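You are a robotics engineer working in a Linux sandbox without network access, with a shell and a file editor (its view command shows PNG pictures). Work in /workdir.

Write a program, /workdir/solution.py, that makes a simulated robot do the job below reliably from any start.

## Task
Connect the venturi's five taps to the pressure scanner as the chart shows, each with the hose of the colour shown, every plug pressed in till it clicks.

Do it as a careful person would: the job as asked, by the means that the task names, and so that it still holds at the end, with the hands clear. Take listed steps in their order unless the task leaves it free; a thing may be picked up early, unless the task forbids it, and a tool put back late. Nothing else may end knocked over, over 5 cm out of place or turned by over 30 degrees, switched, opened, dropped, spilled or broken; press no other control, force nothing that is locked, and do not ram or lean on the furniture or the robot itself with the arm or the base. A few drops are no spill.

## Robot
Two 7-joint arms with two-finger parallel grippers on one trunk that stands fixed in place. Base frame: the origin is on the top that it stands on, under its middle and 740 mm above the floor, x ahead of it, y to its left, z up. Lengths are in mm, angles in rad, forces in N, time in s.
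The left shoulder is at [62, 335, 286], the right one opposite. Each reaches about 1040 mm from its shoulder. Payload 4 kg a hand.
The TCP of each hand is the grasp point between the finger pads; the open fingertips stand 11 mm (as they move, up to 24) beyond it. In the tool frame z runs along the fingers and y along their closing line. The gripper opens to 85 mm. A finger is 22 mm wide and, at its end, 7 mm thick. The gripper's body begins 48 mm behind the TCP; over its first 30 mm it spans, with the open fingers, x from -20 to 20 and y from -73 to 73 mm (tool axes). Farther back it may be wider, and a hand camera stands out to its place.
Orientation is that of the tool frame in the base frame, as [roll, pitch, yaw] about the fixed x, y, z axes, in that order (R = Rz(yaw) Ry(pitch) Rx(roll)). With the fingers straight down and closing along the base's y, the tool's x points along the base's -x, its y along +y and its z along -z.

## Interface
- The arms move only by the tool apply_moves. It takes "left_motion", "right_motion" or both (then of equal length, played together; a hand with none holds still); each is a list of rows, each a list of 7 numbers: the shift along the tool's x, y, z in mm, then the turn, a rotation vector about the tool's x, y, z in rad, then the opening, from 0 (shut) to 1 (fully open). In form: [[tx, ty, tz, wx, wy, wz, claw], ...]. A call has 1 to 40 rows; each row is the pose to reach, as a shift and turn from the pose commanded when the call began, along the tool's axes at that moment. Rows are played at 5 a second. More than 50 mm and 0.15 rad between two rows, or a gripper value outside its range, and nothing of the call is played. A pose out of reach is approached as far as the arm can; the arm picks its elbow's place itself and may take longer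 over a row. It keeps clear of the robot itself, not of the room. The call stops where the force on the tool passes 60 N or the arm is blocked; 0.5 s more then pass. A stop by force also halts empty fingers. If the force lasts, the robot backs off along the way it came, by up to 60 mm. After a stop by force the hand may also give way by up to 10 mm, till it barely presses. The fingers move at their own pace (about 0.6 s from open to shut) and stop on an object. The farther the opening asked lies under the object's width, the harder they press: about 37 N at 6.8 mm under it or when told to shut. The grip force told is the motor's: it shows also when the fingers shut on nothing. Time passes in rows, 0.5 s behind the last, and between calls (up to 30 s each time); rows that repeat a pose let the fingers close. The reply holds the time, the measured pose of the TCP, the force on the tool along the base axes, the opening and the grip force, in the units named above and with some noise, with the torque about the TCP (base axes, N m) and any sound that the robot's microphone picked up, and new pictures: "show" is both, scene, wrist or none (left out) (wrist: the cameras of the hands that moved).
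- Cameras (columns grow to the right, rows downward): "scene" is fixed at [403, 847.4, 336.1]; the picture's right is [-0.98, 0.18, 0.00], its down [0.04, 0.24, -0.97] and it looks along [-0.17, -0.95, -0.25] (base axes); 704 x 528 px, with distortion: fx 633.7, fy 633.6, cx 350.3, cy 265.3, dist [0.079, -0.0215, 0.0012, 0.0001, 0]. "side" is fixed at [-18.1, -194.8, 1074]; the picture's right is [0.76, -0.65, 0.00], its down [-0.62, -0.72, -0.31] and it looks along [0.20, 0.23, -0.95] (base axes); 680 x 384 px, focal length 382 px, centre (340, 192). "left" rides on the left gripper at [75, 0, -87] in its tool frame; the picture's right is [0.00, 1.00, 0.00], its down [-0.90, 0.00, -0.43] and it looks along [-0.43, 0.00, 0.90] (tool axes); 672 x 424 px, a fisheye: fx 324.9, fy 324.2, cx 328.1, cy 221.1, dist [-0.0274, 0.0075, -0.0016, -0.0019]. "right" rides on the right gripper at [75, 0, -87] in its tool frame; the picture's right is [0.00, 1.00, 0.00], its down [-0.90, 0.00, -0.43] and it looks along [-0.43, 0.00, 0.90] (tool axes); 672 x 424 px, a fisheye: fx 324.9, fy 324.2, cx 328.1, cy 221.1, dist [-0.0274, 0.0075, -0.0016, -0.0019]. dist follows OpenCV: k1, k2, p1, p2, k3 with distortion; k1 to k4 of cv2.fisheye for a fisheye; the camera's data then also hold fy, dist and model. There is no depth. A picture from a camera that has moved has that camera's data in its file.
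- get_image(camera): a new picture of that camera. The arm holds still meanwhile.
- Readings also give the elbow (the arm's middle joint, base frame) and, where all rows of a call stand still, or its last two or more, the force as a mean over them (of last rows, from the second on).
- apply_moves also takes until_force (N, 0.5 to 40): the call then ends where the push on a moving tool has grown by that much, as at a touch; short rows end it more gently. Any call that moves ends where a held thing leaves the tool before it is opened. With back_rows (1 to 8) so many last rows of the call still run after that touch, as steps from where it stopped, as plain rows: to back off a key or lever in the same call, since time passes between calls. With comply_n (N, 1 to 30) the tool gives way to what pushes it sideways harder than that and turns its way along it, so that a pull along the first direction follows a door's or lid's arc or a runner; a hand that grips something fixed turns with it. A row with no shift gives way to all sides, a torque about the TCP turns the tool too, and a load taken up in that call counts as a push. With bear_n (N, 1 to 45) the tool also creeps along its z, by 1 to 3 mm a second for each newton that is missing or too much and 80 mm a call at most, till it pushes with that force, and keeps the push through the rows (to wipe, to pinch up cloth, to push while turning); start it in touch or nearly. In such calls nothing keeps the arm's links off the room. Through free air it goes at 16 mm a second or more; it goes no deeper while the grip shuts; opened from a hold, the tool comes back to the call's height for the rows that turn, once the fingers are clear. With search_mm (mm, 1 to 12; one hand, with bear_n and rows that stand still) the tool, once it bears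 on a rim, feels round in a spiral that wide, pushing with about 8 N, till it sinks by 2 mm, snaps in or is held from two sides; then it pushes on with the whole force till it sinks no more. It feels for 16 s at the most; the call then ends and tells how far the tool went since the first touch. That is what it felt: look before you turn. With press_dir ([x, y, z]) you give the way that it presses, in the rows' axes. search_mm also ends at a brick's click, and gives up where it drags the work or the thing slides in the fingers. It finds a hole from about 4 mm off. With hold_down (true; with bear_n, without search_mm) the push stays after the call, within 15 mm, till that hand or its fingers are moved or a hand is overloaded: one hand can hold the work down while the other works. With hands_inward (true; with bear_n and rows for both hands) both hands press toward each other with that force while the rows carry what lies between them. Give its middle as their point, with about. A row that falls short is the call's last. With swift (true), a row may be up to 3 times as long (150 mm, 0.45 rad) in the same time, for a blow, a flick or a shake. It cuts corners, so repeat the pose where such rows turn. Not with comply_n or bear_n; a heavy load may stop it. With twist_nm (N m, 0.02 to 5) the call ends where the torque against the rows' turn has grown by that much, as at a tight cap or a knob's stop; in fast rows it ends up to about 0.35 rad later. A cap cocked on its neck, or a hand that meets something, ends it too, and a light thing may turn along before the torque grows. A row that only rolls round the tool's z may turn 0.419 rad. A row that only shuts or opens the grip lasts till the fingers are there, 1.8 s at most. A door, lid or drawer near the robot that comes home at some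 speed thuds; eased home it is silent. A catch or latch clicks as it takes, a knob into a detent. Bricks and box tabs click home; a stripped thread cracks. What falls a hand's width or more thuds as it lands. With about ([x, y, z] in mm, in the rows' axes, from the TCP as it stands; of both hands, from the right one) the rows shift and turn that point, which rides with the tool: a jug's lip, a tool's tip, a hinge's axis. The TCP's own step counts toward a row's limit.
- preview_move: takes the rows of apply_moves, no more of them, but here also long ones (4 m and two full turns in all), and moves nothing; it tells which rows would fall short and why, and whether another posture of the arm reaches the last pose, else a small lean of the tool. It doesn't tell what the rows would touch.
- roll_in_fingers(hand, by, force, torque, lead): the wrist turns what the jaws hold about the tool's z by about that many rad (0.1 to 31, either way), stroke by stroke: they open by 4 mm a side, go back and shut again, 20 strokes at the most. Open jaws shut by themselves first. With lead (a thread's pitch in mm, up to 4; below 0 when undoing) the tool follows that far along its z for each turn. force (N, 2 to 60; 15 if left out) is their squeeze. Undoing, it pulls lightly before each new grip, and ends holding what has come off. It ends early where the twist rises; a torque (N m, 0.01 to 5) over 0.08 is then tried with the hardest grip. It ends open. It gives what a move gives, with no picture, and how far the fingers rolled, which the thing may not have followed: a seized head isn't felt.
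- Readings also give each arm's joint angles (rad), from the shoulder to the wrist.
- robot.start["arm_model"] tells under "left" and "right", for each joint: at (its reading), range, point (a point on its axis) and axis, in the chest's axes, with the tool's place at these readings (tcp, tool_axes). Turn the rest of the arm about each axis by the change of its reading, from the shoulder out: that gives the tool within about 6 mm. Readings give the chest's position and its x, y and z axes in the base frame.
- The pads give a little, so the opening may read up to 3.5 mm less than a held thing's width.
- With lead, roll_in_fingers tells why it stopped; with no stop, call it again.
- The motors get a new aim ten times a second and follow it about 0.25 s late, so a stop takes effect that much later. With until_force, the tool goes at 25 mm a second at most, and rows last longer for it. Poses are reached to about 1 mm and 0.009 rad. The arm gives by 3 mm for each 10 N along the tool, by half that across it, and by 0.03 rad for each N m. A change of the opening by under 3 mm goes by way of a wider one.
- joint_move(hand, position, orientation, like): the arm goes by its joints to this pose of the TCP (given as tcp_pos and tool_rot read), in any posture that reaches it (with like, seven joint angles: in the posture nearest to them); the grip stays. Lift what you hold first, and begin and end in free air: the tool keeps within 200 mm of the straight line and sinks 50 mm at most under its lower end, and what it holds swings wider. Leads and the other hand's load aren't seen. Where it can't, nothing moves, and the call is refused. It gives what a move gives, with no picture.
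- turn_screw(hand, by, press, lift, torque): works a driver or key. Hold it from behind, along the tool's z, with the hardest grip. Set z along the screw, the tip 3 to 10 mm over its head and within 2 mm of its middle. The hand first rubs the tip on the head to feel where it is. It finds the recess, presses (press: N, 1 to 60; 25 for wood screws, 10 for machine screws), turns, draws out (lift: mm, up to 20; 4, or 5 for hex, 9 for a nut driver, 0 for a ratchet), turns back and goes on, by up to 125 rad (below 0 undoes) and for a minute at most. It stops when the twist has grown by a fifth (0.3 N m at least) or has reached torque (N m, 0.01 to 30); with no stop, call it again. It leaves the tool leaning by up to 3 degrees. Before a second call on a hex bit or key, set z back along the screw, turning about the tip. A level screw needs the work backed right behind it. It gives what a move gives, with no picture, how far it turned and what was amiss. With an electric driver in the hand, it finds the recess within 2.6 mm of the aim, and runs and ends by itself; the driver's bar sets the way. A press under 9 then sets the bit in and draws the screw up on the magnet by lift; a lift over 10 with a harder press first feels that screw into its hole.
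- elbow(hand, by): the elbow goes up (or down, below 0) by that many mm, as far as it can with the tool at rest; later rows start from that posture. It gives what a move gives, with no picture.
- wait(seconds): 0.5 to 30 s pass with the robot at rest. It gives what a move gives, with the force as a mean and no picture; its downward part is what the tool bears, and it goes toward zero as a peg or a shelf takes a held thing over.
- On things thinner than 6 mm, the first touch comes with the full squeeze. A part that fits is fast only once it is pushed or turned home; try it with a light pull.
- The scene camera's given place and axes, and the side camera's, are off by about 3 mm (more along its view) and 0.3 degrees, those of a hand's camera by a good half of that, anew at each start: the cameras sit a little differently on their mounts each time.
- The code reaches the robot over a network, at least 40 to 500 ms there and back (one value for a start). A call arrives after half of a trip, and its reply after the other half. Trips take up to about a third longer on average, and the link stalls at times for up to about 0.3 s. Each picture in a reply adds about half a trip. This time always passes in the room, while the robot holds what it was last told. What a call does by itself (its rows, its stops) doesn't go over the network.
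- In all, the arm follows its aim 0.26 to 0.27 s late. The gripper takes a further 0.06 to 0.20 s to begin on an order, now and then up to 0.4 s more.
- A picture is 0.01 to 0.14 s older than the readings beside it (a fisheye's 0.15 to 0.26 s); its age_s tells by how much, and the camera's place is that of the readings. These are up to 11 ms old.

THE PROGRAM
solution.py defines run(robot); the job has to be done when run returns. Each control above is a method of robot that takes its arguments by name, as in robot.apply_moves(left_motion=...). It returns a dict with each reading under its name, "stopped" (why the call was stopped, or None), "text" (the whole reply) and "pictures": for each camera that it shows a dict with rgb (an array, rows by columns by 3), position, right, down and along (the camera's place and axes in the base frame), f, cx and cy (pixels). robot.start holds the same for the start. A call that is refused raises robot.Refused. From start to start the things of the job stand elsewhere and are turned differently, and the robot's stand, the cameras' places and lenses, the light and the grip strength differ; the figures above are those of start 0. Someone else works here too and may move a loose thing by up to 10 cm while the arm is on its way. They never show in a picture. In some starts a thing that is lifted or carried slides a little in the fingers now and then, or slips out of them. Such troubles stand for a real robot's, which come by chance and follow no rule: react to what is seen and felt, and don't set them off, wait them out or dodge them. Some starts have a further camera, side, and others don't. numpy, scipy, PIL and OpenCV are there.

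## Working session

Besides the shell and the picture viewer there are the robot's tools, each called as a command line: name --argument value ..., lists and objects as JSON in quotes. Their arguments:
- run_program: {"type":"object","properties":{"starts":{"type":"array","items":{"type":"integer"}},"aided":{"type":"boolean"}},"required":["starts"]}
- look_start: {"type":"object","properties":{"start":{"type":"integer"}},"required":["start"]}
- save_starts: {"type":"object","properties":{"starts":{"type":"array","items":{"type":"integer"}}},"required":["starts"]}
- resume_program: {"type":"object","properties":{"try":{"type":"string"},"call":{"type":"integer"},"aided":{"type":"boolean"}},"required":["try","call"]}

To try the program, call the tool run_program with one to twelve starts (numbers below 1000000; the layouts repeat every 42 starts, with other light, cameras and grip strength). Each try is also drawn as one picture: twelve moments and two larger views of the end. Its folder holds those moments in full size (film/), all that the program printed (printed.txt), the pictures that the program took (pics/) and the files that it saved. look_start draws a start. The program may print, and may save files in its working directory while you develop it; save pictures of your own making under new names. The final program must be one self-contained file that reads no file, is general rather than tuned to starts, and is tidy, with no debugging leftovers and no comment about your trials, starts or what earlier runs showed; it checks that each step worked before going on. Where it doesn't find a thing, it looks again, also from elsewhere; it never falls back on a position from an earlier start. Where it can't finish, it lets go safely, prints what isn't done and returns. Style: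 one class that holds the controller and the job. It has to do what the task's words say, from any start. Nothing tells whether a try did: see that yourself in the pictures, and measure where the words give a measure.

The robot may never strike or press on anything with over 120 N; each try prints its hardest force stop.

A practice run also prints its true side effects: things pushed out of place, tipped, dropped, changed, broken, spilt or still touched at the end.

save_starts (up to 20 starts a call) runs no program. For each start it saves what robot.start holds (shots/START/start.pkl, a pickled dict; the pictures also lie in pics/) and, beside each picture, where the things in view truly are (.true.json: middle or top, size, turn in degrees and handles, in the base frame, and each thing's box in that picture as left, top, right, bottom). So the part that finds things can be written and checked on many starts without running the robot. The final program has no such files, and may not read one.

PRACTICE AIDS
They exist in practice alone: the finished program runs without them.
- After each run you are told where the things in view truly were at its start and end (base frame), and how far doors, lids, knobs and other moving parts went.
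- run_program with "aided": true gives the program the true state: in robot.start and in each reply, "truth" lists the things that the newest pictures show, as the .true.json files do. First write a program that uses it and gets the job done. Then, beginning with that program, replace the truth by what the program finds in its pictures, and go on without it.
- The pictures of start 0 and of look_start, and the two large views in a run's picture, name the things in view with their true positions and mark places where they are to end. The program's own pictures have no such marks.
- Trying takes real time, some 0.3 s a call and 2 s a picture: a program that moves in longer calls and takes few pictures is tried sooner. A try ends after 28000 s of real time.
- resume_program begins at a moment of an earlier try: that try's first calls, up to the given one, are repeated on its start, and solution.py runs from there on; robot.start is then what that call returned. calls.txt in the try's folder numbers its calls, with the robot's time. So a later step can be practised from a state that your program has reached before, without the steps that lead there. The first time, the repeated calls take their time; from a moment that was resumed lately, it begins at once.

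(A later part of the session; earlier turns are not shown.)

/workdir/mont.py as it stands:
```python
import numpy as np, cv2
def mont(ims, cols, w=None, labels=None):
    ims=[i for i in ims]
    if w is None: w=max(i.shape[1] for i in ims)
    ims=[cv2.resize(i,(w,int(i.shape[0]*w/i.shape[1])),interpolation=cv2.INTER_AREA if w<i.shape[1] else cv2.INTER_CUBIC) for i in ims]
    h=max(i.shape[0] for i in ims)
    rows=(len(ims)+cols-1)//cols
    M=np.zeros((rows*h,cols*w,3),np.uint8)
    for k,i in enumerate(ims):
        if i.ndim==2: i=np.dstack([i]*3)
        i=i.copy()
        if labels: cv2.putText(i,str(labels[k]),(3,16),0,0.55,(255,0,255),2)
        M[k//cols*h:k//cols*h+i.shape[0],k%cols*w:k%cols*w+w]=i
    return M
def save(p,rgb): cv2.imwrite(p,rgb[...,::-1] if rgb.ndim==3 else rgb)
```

View /workdir/tmp/a.png

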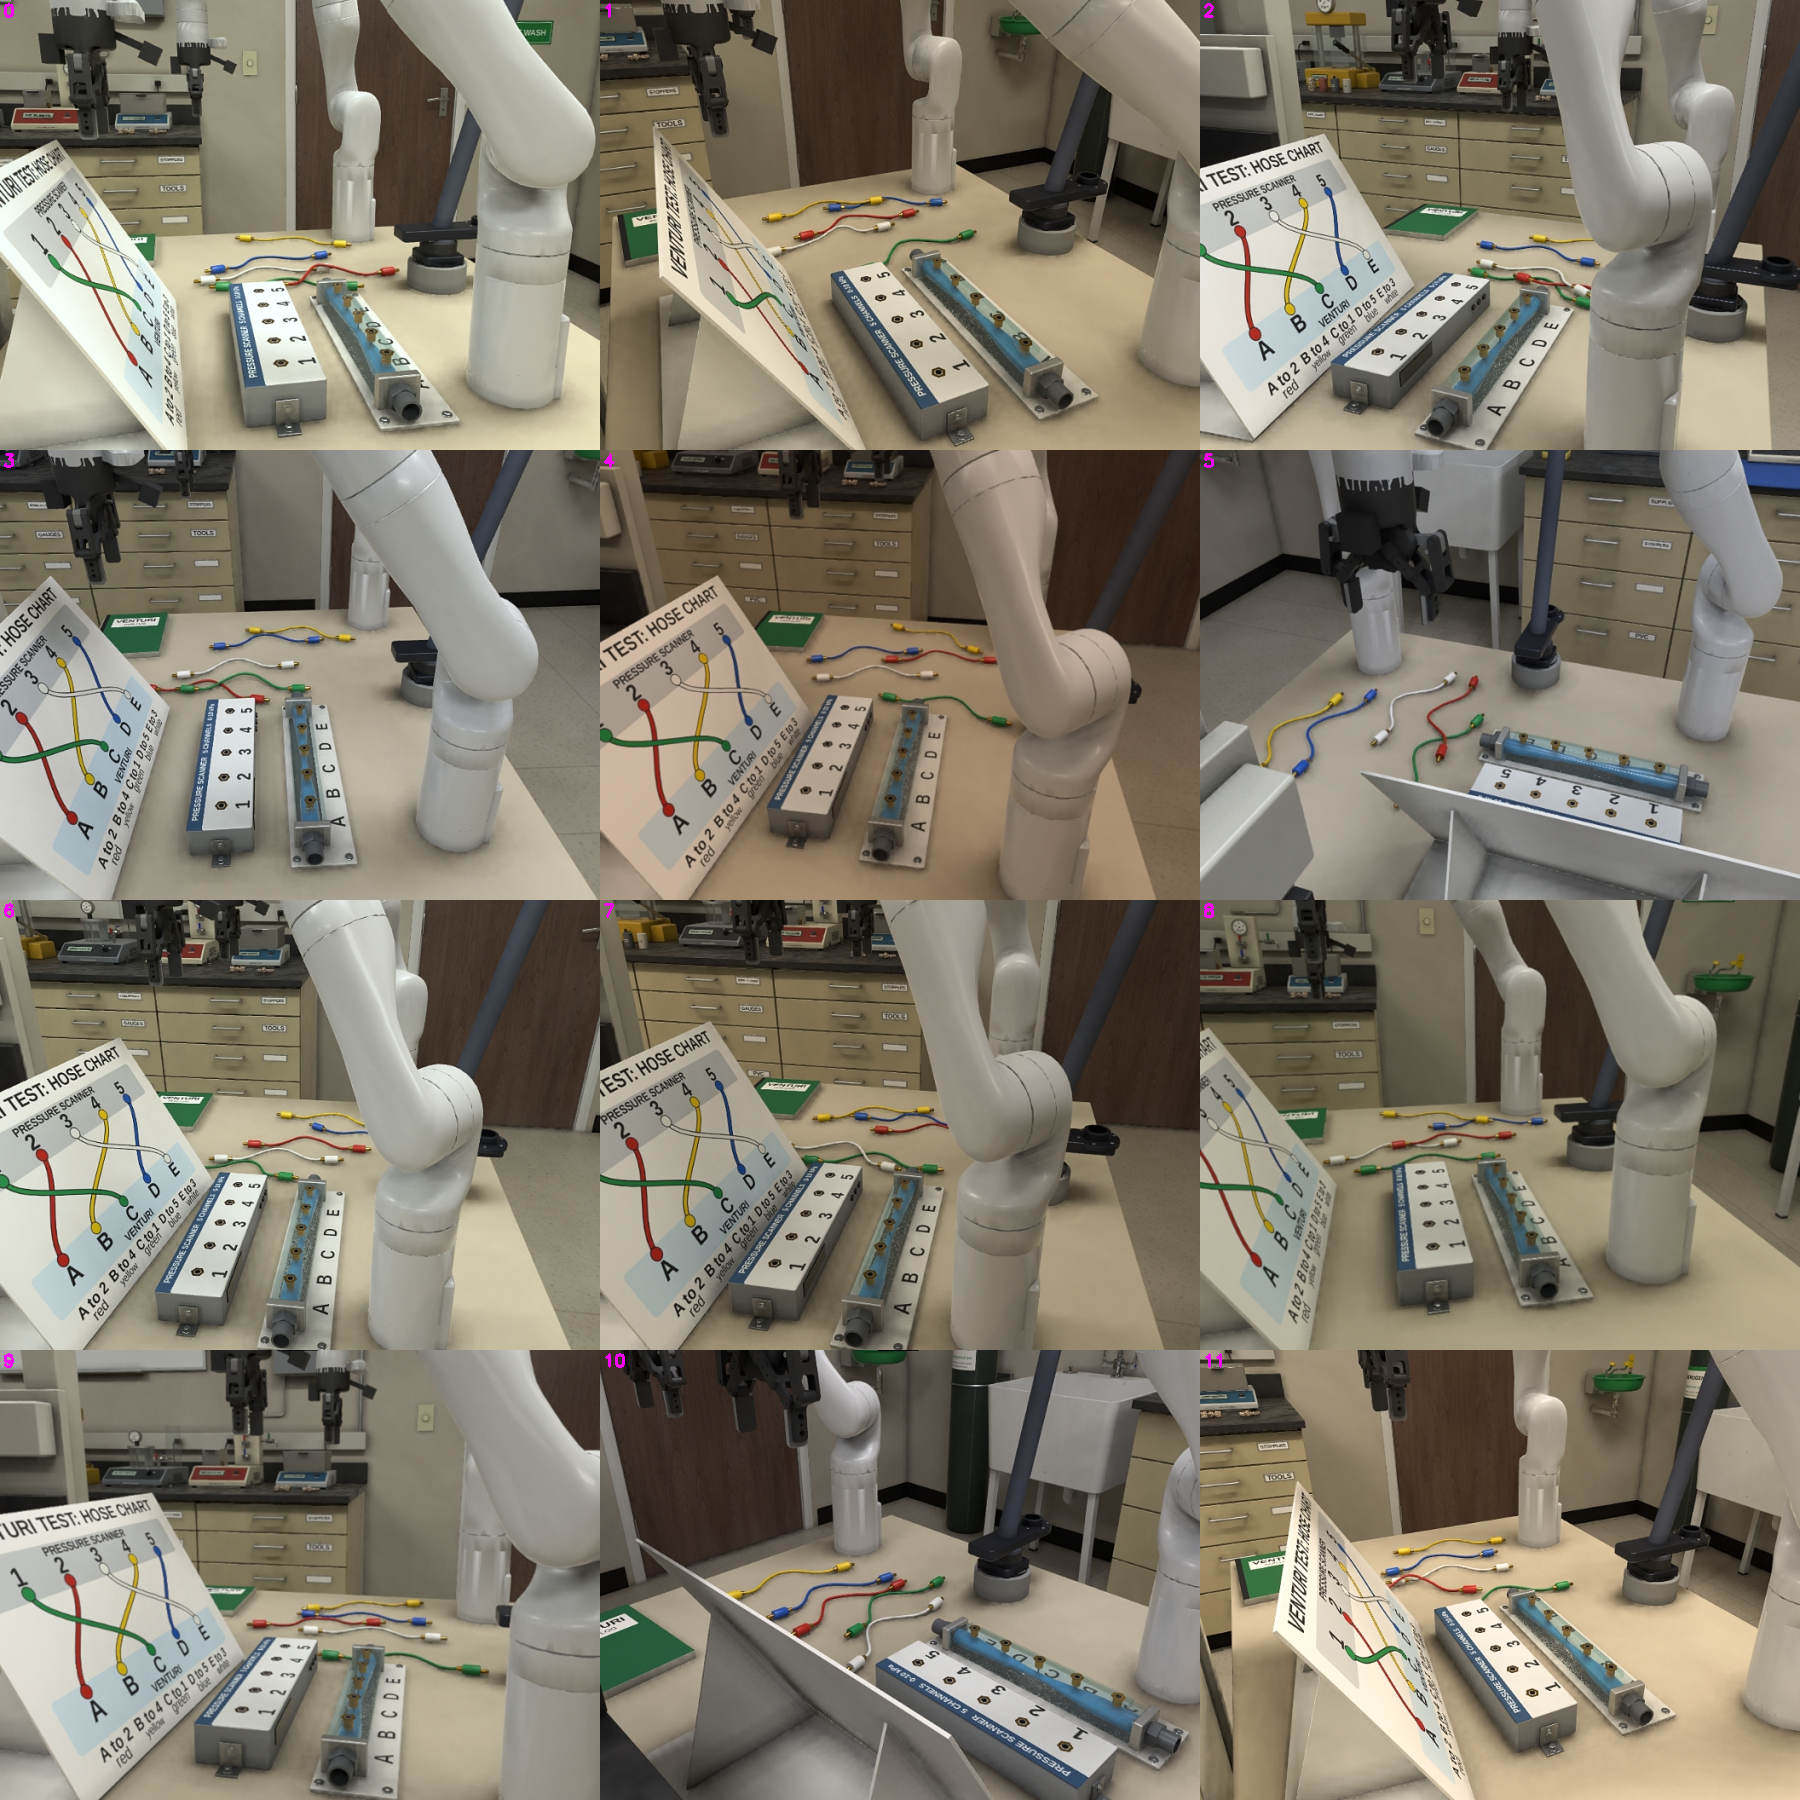

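View /workdir/tmp/b.png

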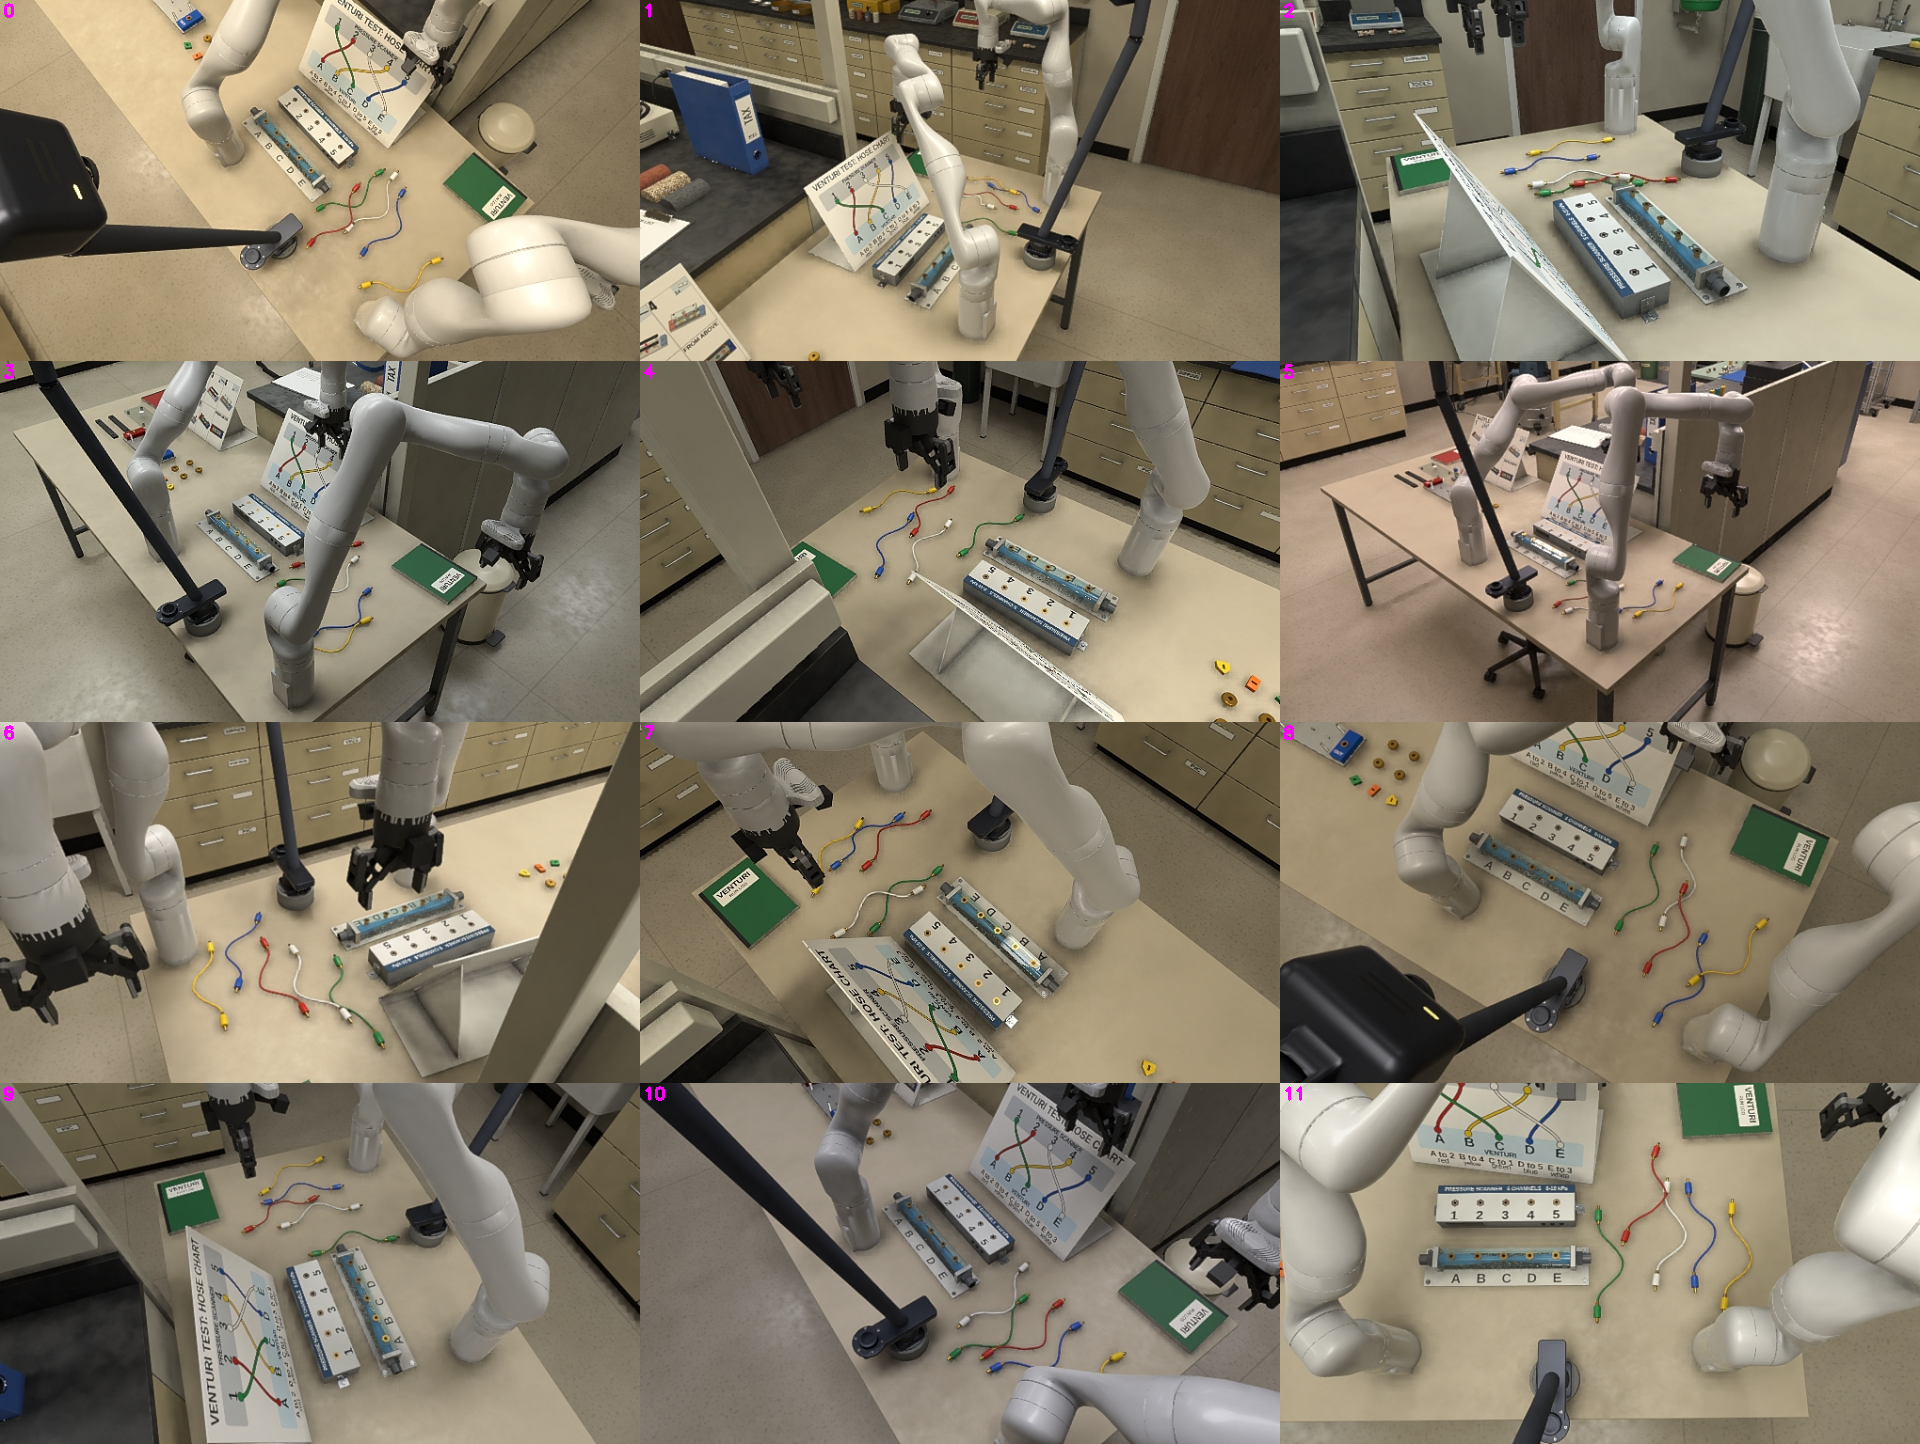

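```bash
cd /workdir; python3 -c "
import pickle,json
import numpy as np
for i in range(28):
    s=pickle.load(open(f'shots/{i}/start.pkl','rb'))
    T={}
    for c in s['pictures']:
        for t in json.load(open(f'shots/{i}/pics/000_{c}.true.json'))['things']:
            T[(t['name'],tuple(t['centre']))]=t
    print(i,' '.join(f\"{k[0][0]}{tuple(int(x) for x in v['centre'])}{int(v.get('yaw'))+90}\" for k,v in sorted(T.items()) if 'plug' in k[0]).replace(', ',','))
" | head -28; python3 -c "import matplotlib" ; python3 -c "import numba"; python3 -c "import mujoco"; python3 -V
cat > solution.py <<'E'
import numpy as np, os, pickle
from scipy.spatial.transform import Rotation as Rot
def frame(z,x):
    z=np.array(z,float);z/=np.linalg.norm(z);x=np.array(x,float);x-=z*(x@z);x/=np.linalg.norm(x)
    return np.c_[x,np.cross(z,x),z]
def run(robot):
    print(os.getcwd())
    print(robot.start.get('truth'))
    def jm(h,p,R):
        try:
            r=robot.joint_move(hand=h,position=list(map(float,p)),orientation=list(Rot.from_matrix(R).as_euler('xyz')))
            print(r['text'])
        except robot.Refused as e: print('refused',e)
        r=robot.get_image(camera=h)
        print(r.keys(), r['text'])
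    jm('left',[400,100,380],frame([0,0,-1],[-1,0,0]))
    jm('left',[330,200,250],frame([0,0,-1],[-1,0,0]))
    jm('left',[330,200,120],frame([0,0,-1],[-1,0,0]))
    jm('left',[330,200,80],frame([0,0,-1],[-1,0,0]))
    jm('left',[240,150,100],frame([0,0.5,-1],[0,-1,0]))
    jm('left',[330,250,350],frame([0,0,-1],[-1,0,0]))
    jm('right',[300,-200,250],frame([0,0,-1],[-1,0,0]))
    jm('right',[312,-340,35],frame([0,0,-1],[-0.4,-0.92,0]))
    jm('right',[312,-100,200],frame([0,0,-1],[-1,0,0]))
    jm('left',[290,60,330],frame([0,-1,-0.3],[0,0,1]))
    print(robot.preview_move(left_motion=[[0,0,-500,0,0,0,1]]))
    r=robot.apply_moves(right_motion=[[0,0,0,0,0,0,0.3]],show='both')
    print({k:v for k,v in r.items() if k!='pictures'})
    robot.get_image(camera='left')
    jm('right',[312,-100,200],frame([0,0,-1],[0,-1,0]))
    robot.get_image(camera='left')
    robot.get_image(camera='scene')
E
```

```text
0 b(162,-183,8)14 b(383,-127,8)14 g(152,2,8)-9 g(377,-35,8)-9 r(63,-62,8)10 r(287,-23,8)10 w(177,-103,8)8 w(403,-72,8)8 y(102,-252,8)-23 y(312,-340,8)-23
1 b(94,-234,8)-18 b(311,-304,8)-18 g(117,-77,8)10 g(342,-39,8)10 r(172,-211,8)2 r(400,-203,8)2 w(243,-177,8)3 w(471,-167,8)3 y(207,-301,8)-2 y(435,-309,8)-3
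2 b(221,-168,8)-4 b(449,-182,8)-4 g(183,8,8)-13 g(405,-44,8)-13 r(102,27,8)-19 r(319,-50,9)-20 w(198,-29,9)-22 w(407,-88,8)-9 y(132,-256,8)-1 y(360,-261,8)-1
3 b(195,-232,8)4 b(423,-214,8)4 g(244,-26,8)-3 g(473,-40,8)-5 r(325,8,8)-14 r(547,-47,8)-14 w(261,-120,8)7 w(488,-94,8)7 y(122,-234,8)-14 y(343,-291,8)-14
4 b(294,-275,8)20 b(509,-199,8)20 g(99,-11,8)-14 g(321,-64,8)-14 r(119,-256,8)8 r(345,-223,8)9 w(249,-167,8)13 w(471,-118,8)13 y(157,-299,8)-28 y(358,-406,8)-28
5 b(178,-283,8)-1 b(406,-287,8)-1 g(186,-57,8)-10 g(411,-97,8)-10 r(70,-109,8)7 r(296,-84,8)8 w(71,-160,8)-11 w(294,-203,8)-11 y(211,-339,8)-3 y(438,-350,8)-3
6 b(33,-119,8)-31 b(228,-237,8)-31 g(256,-6,8)-6 g(483,-29,8)-6 r(125,-139,8)2 r(352,-132,8)2 w(177,-85,8)6 w(404,-60,8)7 y(84,-259,8)-8 y(309,-293,8)-8
7 b(136,-219,8)0 b(364,-220,8)0 g(176,-22,8)2 g(404,-13,8)2 r(79,-174,8)3 r(307,-163,8)3 w(250,-15,8)-12 w(473,-64,8)-13 y(229,-280,8)21 y(442,-196,8)22
8 b(42,-223,8)-2 b(270,-230,8)-2 g(187,-40,8)5 g(414,-20,8)5 r(131,-148,8)4 r(358,-131,8)4 w(248,-128,8)14 w(469,-74,8)14 y(160,-253,8)-22 y(371,-338,8)-22
9 b(175,-251,8)-2 b(403,-261,8)-2 g(98,-12,8)-5 g(325,-34,8)-5 r(260,-230,8)14 r(482,-176,8)13 w(151,-157,8)0 w(379,-157,8)0 y(189,-388,8)22 y(401,-304,8)22
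10 b(122,-170,8)-8 b(348,-200,8)-8 g(67,-93,8)5 g(294,-71,8)5 r(126,-135,8)1 r(354,-131,8)1 w(129,-40,8)10 w(354,0,8)10 y(147,-262,8)-12 y(370,-309,8)-12
11 b(199,-298,8)1 b(427,-296,8)1 g(135,-86,8)-1 g(363,-91,8)-1 r(303,-149,8)-20 r(518,-226,8)-20 w(203,-214,8)-8 w(429,-247,8)-8 y(150,-358,8)-8 y(376,-391,8)-8
12 b(105,-183,8)-12 b(328,-228,8)-12 g(99,26,8)-5 g(326,6,8)-5 r(229,-164,8)1 r(457,-158,8)1 w(186,-9,8)-20 w(401,-75,8)-15 y(204,-251,8)5 y(431,-230,8)5
13 b(214,-220,8)6 b(441,-196,8)6 g(154,-76,8)8 g(380,-45,8)8 r(132,-258,8)4 r(355,-234,8)9 w(294,-74,8)-22 w(505,-158,8)-22 y(162,-355,8)15 y(382,-295,8)15
14 b(185,-151,8)-4 b(413,-168,8)-4 g(111,17,8)-10 g(335,-23,8)-10 r(100,-105,8)-22 r(312,-193,8)-23 w(255,-98,8)9 w(480,-62,8)9 y(165,-245,8)-17 y(383,-311,8)-17
15 b(148,-190,8)17 b(365,-122,8)17 g(84,10,8)-12 g(307,-39,8)-13 r(234,-25,8)-27 r(438,-129,8)-29 w(163,-97,8)17 w(381,-30,8)17 y(82,-257,8)-3 y(310,-267,8)-3
16 b(175,-267,8)-2 b(403,-273,8)-2 g(132,-54,8)-9 g(356,-92,8)-9 r(109,-167,8)-20 r(323,-246,8)-20 w(194,-96,8)0 w(422,-94,8)0 y(257,-312,8)-13 y(479,-362,8)-13
17 b(56,-208,8)-10 b(281,-245,8)-9 g(116,-3,8)-9 g(341,-39,9)-8 r(241,-11,8)-14 r(463,-65,8)-14 w(158,-69,8)-18 w(375,-138,8)-18 y(140,-224,8)172 y(369,-247,8)177
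18 b(286,-298,8)22 b(497,-212,8)22 g(186,-59,8)8 g(412,-29,8)8 r(170,-208,8)2 r(398,-201,8)2 w(261,-157,8)6 w(488,-135,8)5 y(192,-281,8)-13 y(414,-330,8)-13
19 b(222,-230,8)4 b(449,-215,8)4 g(202,-98,8)12 g(424,-47,8)13 r(84,-170,8)19 r(301,-98,8)18 w(138,-29,8)-32 w(317,-187,8)-52 y(190,-356,8)18 y(406,-284,8)18
20 b(197,-206,8)-2 b(425,-215,8)-2 g(264,-74,8)7 g(490,-47,8)7 r(92,-84,8)9 r(319,-57,8)3 w(152,-86,8)-20 w(365,-167,8)-21 y(141,-228,8)-28 y(343,-334,8)-28
21 b(243,-243,8)-14 b(464,-299,8)-14 g(182,-68,8)-2 g(413,-89,8)-8 r(218,-192,8)2 r(445,-185,8)2 w(105,-130,8)23 w(316,-42,8)23 y(155,-324,8)-3 y(382,-337,8)-3
22 b(157,-186,8)-14 b(378,-241,8)-13 g(249,-54,8)-4 g(476,-77,8)-6 r(87,-130,8)23 r(323,-82,13)0 w(148,-67,8)-44 w(298,-248,12)-58 y(192,-296,8)-29 y(392,-406,8)-29
23 b(213,-267,8)16 b(433,-206,8)16 g(115,-55,8)-3 g(343,-66,8)-3 r(335,-21,8)-27 r(537,-126,8)-27 w(79,-151,8)-7 w(305,-179,8)-7 y(144,-313,8)0 y(372,-314,8)0
24 b(104,-182,8)-10 b(329,-222,8)-10 g(85,-58,8)12 g(308,-10,8)12 r(92,-146,8)-1 r(320,-149,8)-1 w(167,-78,8)-13 w(390,-130,8)-13 y(188,-268,8)9 y(413,-232,8)9
25 b(148,-145,8)-3 b(375,-157,8)-3 g(147,-45,8)9 g(373,-11,8)8 r(281,-28,8)-30 r(480,-140,8)-29 w(110,-92,8)-5 w(337,-110,8)-5 y(178,-296,8)12 y(401,-250,8)12
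26 b(200,-223,8)8 b(426,-193,8)8 g(237,-102,8)3 g(465,-88,8)3 r(111,-34,8)-12 r(334,-78,8)-10 w(166,-180,8)13 w(388,-129,8)13 y(139,-251,8)-26 y(344,-350,8)-26
27 b(241,-250,8)12 b(464,-201,8)12 g(112,-40,8)-24 g(321,-130,8)-23 r(283,-69,8)-23 r(493,-159,8)-24 w(215,-90,8)175 w(428,-137,8)161 y(144,-297,8)-4 y(371,-312,8)-4
Python 3.13.15Traceback (most recent call last):
  File "<string>", line 1, in <module>
    import matplotlib
ModuleNotFoundError: No module named 'matplotlib'
Traceback (most recent call last):
  File "<string>", line 1, in <module>
    import numba
ModuleNotFoundError: No module named 'numba'
```

run_program --starts '[0]' --aided true

```text
start 0: the program ran to its end; ended at 59 s after 27 calls; force stops 0; side effects: none; picture: runs/003_start0/film.png
truly, at the start (base frame, mm): red pressure hose middle [180.0, -68.0, 9.0]; red hose plug middle [63.0, -62.0, 8.0], turned -80.0 degrees; red hose plug middle [287.0, -23.0, 8.0], turned -80.0 degrees; yellow pressure hose middle [197.0, -320.0, 4.0]; yellow hose plug middle [102.0, -252.0, 8.0], turned -113.0 degrees; yellow hose plug middle [312.0, -340.0, 8.0], turned -113.0 degrees; green pressure hose middle [260.0, -43.0, 4.0]; green hose plug middle [152.0, 2.0, 8.0], turned -99.0 degrees; green hose plug middle [377.0, -35.0, 8.0], turned -99.0 degrees; blue pressure hose middle [280.0, -181.0, 4.0]; blue hose plug middle [162.0, -183.0, 8.0], turned -76.0 degrees; blue hose plug middle [383.0, -127.0, 8.0], turned -76.0 degrees; white pressure hose middle [294.0, -114.0, 4.0]; white hose plug middle [177.0, -103.0, 8.0], turned -82.0 degrees; white hose plug middle [403.0, -72.0, 8.0], turned -82.0 degrees; hose chart middle [532.0, 223.0, 133.0], turned -86.0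 degrees
truly, at the end (base frame, mm): red pressure hose middle [180.0, -68.0, 9.0]; red hose plug middle [63.0, -62.0, 8.0], turned -80.0 degrees; red hose plug middle [287.0, -23.0, 8.0], turned -80.0 degrees; yellow pressure hose middle [197.0, -320.0, 4.0]; yellow hose plug middle [102.0, -252.0, 8.0], turned -113.0 degrees; yellow hose plug middle [312.0, -340.0, 8.0], turned -113.0 degrees; green pressure hose middle [260.0, -43.0, 4.0]; green hose plug middle [152.0, 2.0, 8.0], turned -99.0 degrees; green hose plug middle [377.0, -35.0, 8.0], turned -99.0 degrees; blue pressure hose middle [280.0, -181.0, 4.0]; blue hose plug middle [162.0, -183.0, 8.0], turned -76.0 degrees; blue hose plug middle [383.0, -127.0, 8.0], turned -76.0 degrees; white pressure hose middle [294.0, -114.0, 4.0]; white hose plug middle [177.0, -103.0, 8.0], turned -82.0 degrees; white hose plug middle [403.0, -72.0, 8.0], turned -82.0 degrees; hose chart middle [532.0, 223.0, 133.0], turned -86.0 degrees
], 'size': [16.0, 16.0, 38.0], 'yaw': -113.0, 'tilt': 90, 'foot_top_z': [0.0, 16.0]}, {'name': 'yellow hose plug', 'centre': [312.0, -340.0, 8.0], 'size': [16.0, 16.0, 38.0], 'yaw': -113.0, 'tilt': 90, 'foot_top_z': [0.0, 16.0]}, {'name': 'green pressure hose', 'centre': [260.0, -43.0, 4.0], 'corners': [[351.0, -31.0, 8.0], [178.0, -2.0, 8.0], [178.0, -2.0, 8.0], [351.0, -31.0, 8.0]], 'top_z': 8.0}, {'name': 'green hose plug', 'centre': [152.0, 2.0, 8.0], 'size': [16.0, 16.0, 38.0], 'yaw': -99.0, 'tilt': 90, 'foot_top_z': [0.0, 16.0]}, {'name': 'green hose plug', 'centre': [377.0, -35.0, 8.0], 'size': [16.0, 16.0, 38.0], 'yaw': -99.0, 'tilt': 90, 'foot_top_z': [0.0, 16.0]}, {'name': 'blue pressure hose', 'centre': [280.0, -181.0, 4.0], 'corners': [[358.0, -134.0, 8.0], [358.0, -134.0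, 8.0], [188.0, -177.0, 8.0], [188.0, -177.0, 8.0]], 'top_z': 8.0}, {'name': 'blue hose plug', 'centre': [162.0, -183.0, 8.0], 'size': [16.0, 16.0, 38.0], 'yaw': -76.0, 'tilt': 90, 'foot_top_z': [0.0, 16.0]}, {'name': 'blue hose plug', 'centre': [383.0, -127.0, 8.0], 'size': [16.0, 16.0, 38.0], 'yaw': -76.0, 'tilt': 90, 'foot_top_z': [0.0, 16.0]}, {'name': 'white pressure hose', 'centre': [294.0, -114.0, 4.0], 'corners': [[377.0, -75.0, 8.0], [377.0, -75.0, 8.0], [203.0, -99.0, 8.0], [203.0, -99.0, 8.0]], 'top_z': 8.0}, {'name': 'white hose plug', 'centre': [177.0, -103.0, 8.0], 'size': [16.0, 16.0, 38.0], 'yaw': -82.0, 'tilt': 90, 'foot_top_z': [0.0, 16.0]}, {'name': 'white hose plug', 'centre': [403.0, -72.0, 8.0], 'size': [16.0, 16.0, 38.0], 'yaw': -82.0, 'tilt': 90, 'foot_top_z': [0.0, 16.0]}, {'name': 'hose chart', 'centre': [532.0, 223.0, 133.0], 'size': [420.0, 193.0, 265.0], 'yaw': -86.0, 'tilt': 0, 'foot_top_z': [0.0, 265.0]}]}
clock: 58.4
left_tcp_pos: [290.3, 59.7, 329.7]
left_tool_rot: [-3.14, -1.281, -1.575]
left_force: [0.0, -0.4, 0.2]
left_moment: [0.01, 0.03, -0.03]
left_grip_width: 85.5
left_grasp_force: 0.1
left_joint angles: [2.037, -1.119, 1.304, 2.484, 0.0, 0.195, 1.133]
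left_elbow: [237.4, 661.3, 476.3]
right_tcp_pos: [312.3, -99.9, 200.0]
right_tool_rot: [3.138, -0.002, -1.569]
right_force: [0.0, 0.1, -0.4]
right_moment: [0.04, 0.02, 0.0]
right_grip_width: 25.1
right_grasp_force: 0.0
right_joint angles: [-1.457, -0.648, -1.613, 1.967, -0.691, 1.236, -1.468]
right_elbow: [17.1, -76.5, 618.6]
chest position: [-0.2, -0.0, 285.9]
chest axes: [[1.0, 0.0, 0.0], [0.0, 1.0, 0.0], [0.0, 0.0, 1.0]]
dict_keys(['stopped', 'text', 'taken', 'truth', 'pictures']) taken
```

```bash
cd /workdir; ls runs/003_start0 runs/003_start0/pics; cat runs/003_start0/calls.txt | cut -c1-200; grep -v "^\[{'name" runs/003_start0/printed.txt | cut -c1-700 | grep -v "^left_\|^right_\|^chest\|^clock\|^truth" | head -40; cat runs/003_start0/pics/*2_left.json | head -c 600
```

```text
runs/003_start0:
calls.txt
film
film.png
pics
printed.txt
solution.py

runs/003_start0/pics:
000_left.json
000_left.png
000_right.json
000_right.png
000_scene.json
000_scene.png
000_side.json
000_side.png
002_left.json
002_left.png
004_left.json
004_left.png
007_left.json
007_left.png
009_left.json
009_left.png
012_left.json
012_left.png
014_left.json
014_left.png
018_right.json
018_right.png
021_right.json
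021_right.png
024_right.json
024_right.png
027_left.json
027_left.png
029_right.json
029_right.png
029_scene.json
029_scene.png
030_left.json
030_left.png
033_right.json
033_right.png
034_left.json
034_left.png
035_scene.json
035_scene.png
1 1.8 s joint_move
2 1.9 s get_image
3 4.4 s joint_move
4 4.5 s get_image
5 6.7 s joint_move
6 6.8 s get_image
7 8.1 s joint_move
8 8.2 s get_image
9 13.5 s joint_move
10 13.6 s get_image
11 18.4 s joint_move
12 18.6 s get_image
13 24.3 s joint_move
14 24.4 s get_image
15 29.8 s joint_move
16 29.9 s get_image
17 41.6 s joint_move
18 41.7 s get_image
19 46.8 s joint_move
20 46.9 s get_image
21 47.1 s preview_move
22 48.3 s apply_moves
23 48.5 s get_image
24 58.4 s joint_move
25 58.5 s get_image
26 58.7 s get_image
27 58.9 s get_image
/workdir/runs/003_start0
dict_keys(['stopped', 'text', 'taken', 'truth', 'pictures']) taken
dict_keys(['stopped', 'text', 'taken', 'truth', 'pictures']) taken
dict_keys(['stopped', 'text', 'taken', 'truth', 'pictures']) taken
dict_keys(['stopped', 'text', 'taken', 'truth', 'pictures']) taken
dict_keys(['stopped', 'text', 'taken', 'truth', 'pictures']) taken
dict_keys(['stopped', 'text', 'taken', 'truth', 'pictures']) taken
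dict_keys(['stopped', 'text', 'taken', 'truth', 'pictures']) taken
dict_keys(['stopped', 'text', 'taken', 'truth', 'pictures']) taken
dict_keys(['stopped', 'text', 'taken', 'truth', 'pictures']) taken
dict_keys(['stopped', 'text', 'taken', 'truth', 'pictures']) taken
{'stopped': None, 'text': 'every row is in reach', 'every row is in reach': '', 'truth': [{'name': 'red pressure hose', 'centre': [180.0, -68.0, 9.0], 'corners': [[262.0, -27.0, 8.0], [262.0, -27.0, 8.0], [88.0, -57.0, 8.0], [88.0, -57.0, 8.0]], 'top_z': 17.0}, {'name': 'red hose plug', 'centre': [63.0, -62.0, 8.0], 'size': [16.0, 16.0, 38.0], 'yaw': -80.0, 'tilt': 90, 'foot_top_z': [0.0, 16.0]}, {'name': 'red hose plug', 'centre': [287.0, -23.0, 8.0], 'size': [16.0, 16.0, 38.0], 'yaw': -80.0, 'tilt': 90, 'foot_top_z': [0.0, 16.0]}, {'name': 'yellow pressure hose', 'centre': [197.0, -320.0, 4.0], 'corners': [[288.0, -330.0, 8.0], [126.0, -262.0, 8.0], [126.0, -262.0, 8.0], [288.0, -330.0, 8.
{'stopped': None, 'text': "clock: 48.3\nleft_tcp_pos: [290.2, 59.7, 329.7]\nleft_tool_rot: [-3.138, -1.281, -1.575]\nleft_force: [0.2, -0.3, 0.3]\nleft_mean force: [0.43, 0.05, -0.17]\nleft_moment: [-0.04, -0.01, 0.01]\nleft_grip_width: 85.5\nleft_grasp_force: 0.1\nleft_joint angles: [2.037, -1.119, 1.304, 2.484, 0.0, 0.195, 1.133]\nleft_elbow: [237.4, 661.3, 476.3]\nright_tcp_pos: [312.1, -100.0, 200.3]\nright_tool_rot: [-3.138, -0.001, 3.14]\nright_force: [-0.3, -0.1, -0.2]\nright_mean force: [0.01, 0.05, 0.12]\nright_moment: [0.0, -0.01, 0.0]\nright_grip_width: 25.1\nright_grasp_force: 0.0\nright_joint angles: [-0.199, 0.616, -1.403, 1.965, 0.67, 1.161, 1.662]\nright_elbow: [287.0, -387.4
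dict_keys(['stopped', 'text', 'taken', 'truth', 'pictures']) taken
{"position": [325.9, 100.3, 467.8], "right": [0.0007, 1.0, 0.0005], "down": [0.9031, -0.0008, 0.4294], "along": [0.4294, 0.0002, -0.9031], "f": 324.9, "cx": 328.1, "cy": 221.1, "fy": 324.2, "dist": [-0.0274, 0.0075, -0.0016, -0.0019], "model": "fisheye", "age_s": 0.173}{"position": [241.7, 44.4, 144.6], "right": [-1.0, -0.0015, 0.0037], "down": [0.002, 0.6142, 0.7892], "along": [-0.0034, 0.7892, -0.6141], "f": 324.9, "cx": 328.1, "cy": 221.1, "fy": 324.2, "dist": [-0.0274, 0.0075, -0.0016, -0.0019], "model": "fisheye", "age_s": 0.17}
```

```bash
cd /workdir; cat > show.py <<'E'
import sys,glob,cv2
from mont import *
# usage: show.py rundir cols width name1 name2 ...
d,cols,w=sys.argv[1],int(sys.argv[2]),int(sys.argv[3])
fs=[]
for n in sys.argv[4:]: fs+=sorted(glob.glob(f'{d}/{n}*.png'))+sorted(glob.glob(f'{d}/{n}*.jpg'))
cv2.imwrite('tmp/a.png',mont([cv2.imread(f) for f in fs],cols,w,[f.split('/')[-1][:-4] for f in fs]))
E
python3 show.py runs/003_start0/pics 3 672 002 004 007 009 012 018 021 030 034
```

```text
(no output)
```

View /workdir/tmp/a.png

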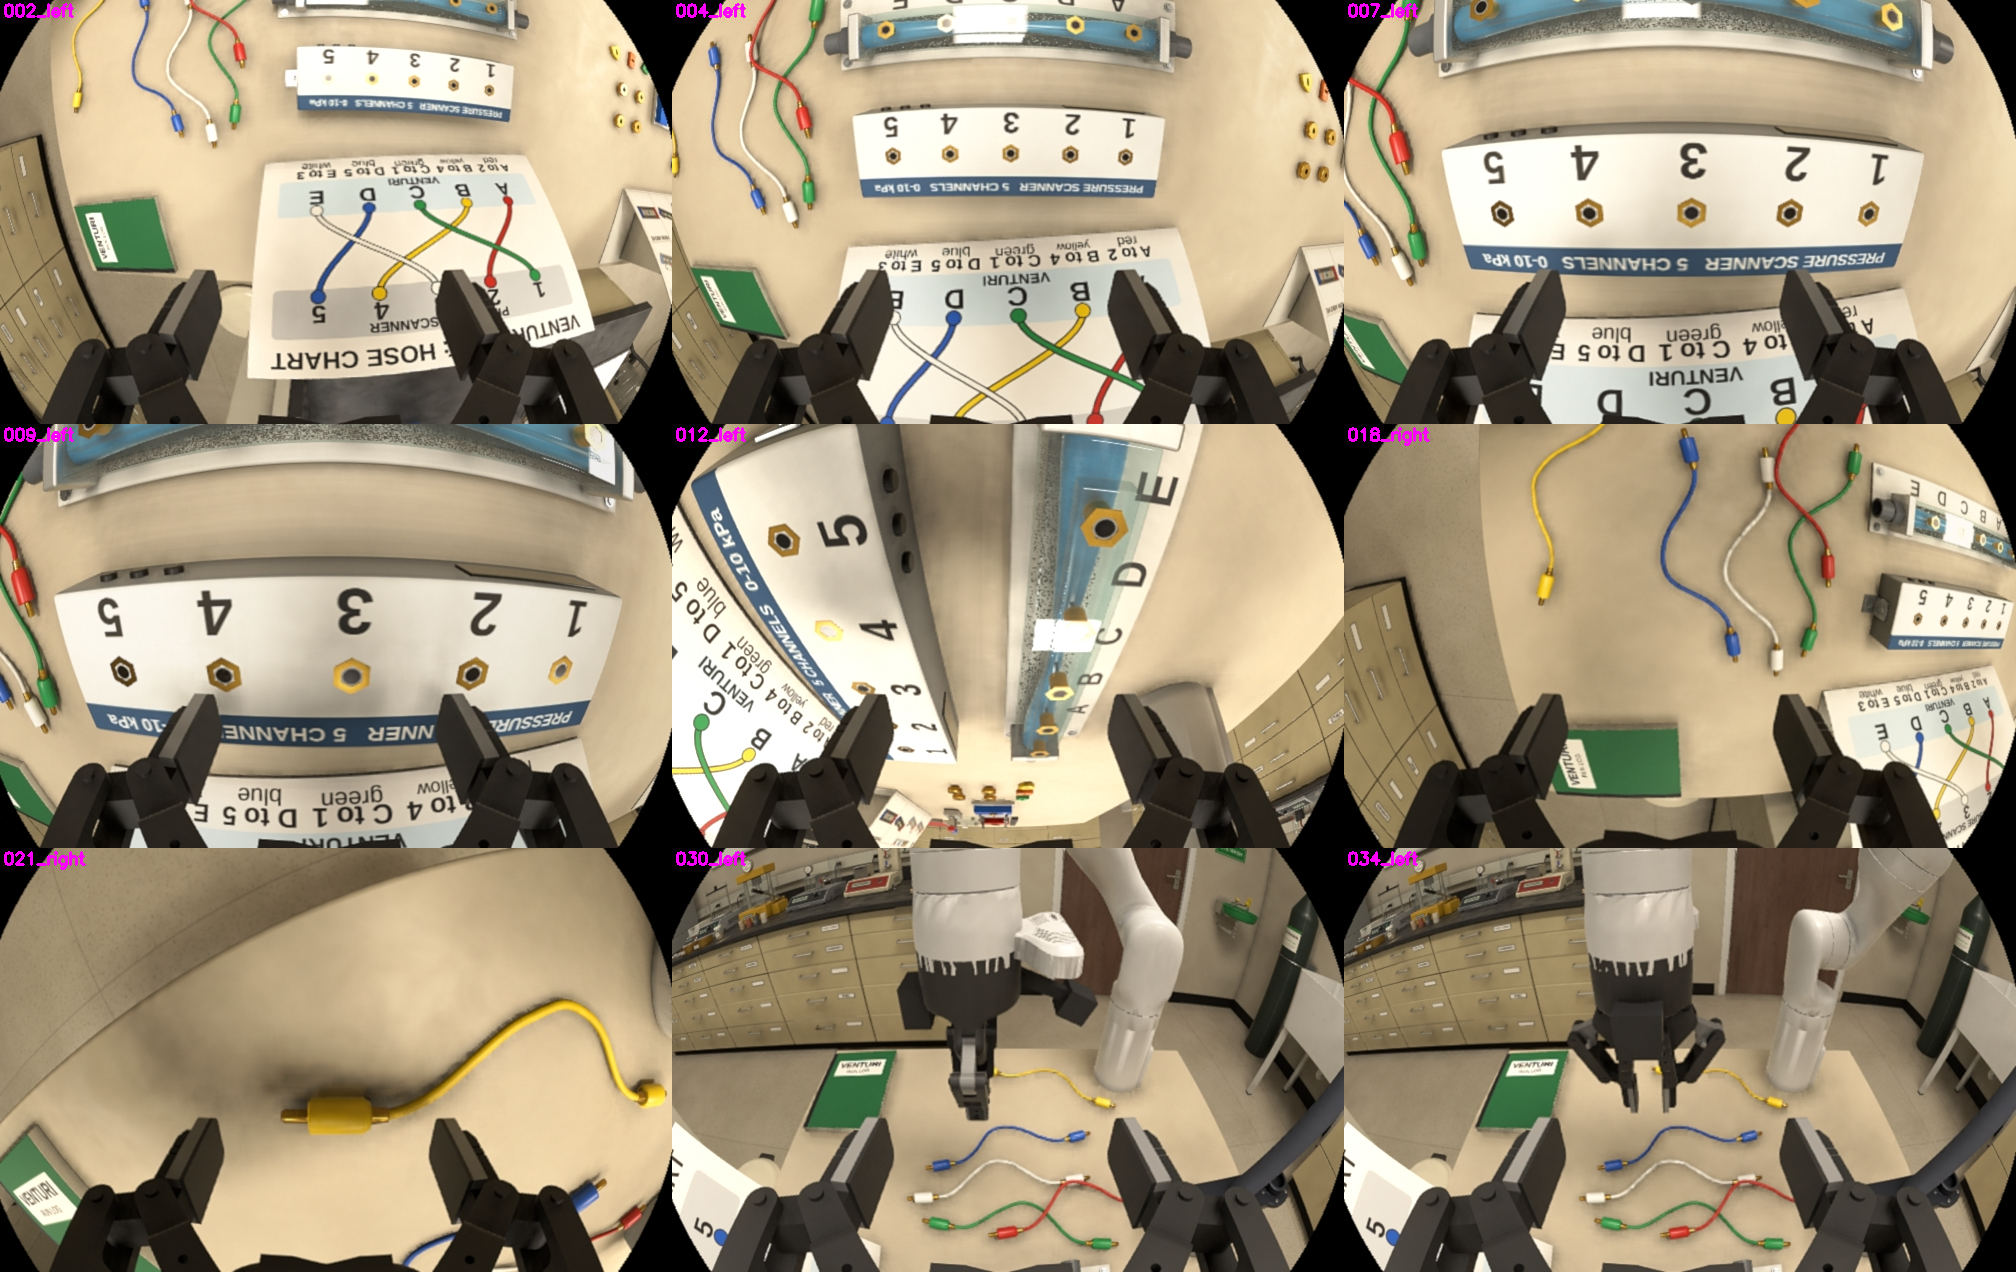

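```bash
cd /workdir; python3 -c "
from mont import *
d='runs/003_start0/pics/'
a=cv2.imread(d+'021_right.png')[220:320,260:420]
b=cv2.imread(d+'012_left.png')[60:160,350:510]
c=cv2.imread(d+'009_left.png')[200:300,200:400]
e=cv2.imread(d+'030_left.png')[0:290,150:470]
f=cv2.imread(d+'034_left.png')[0:290,150:470]
g=cv2.imread(d+'012_left.png')[160:340,300:500]
cv2.imwrite('tmp/a.png',np.vstack([mont([a,b,c],3,560),mont([e,f,g],3,560)]))
"
```

```text
(no output)
```

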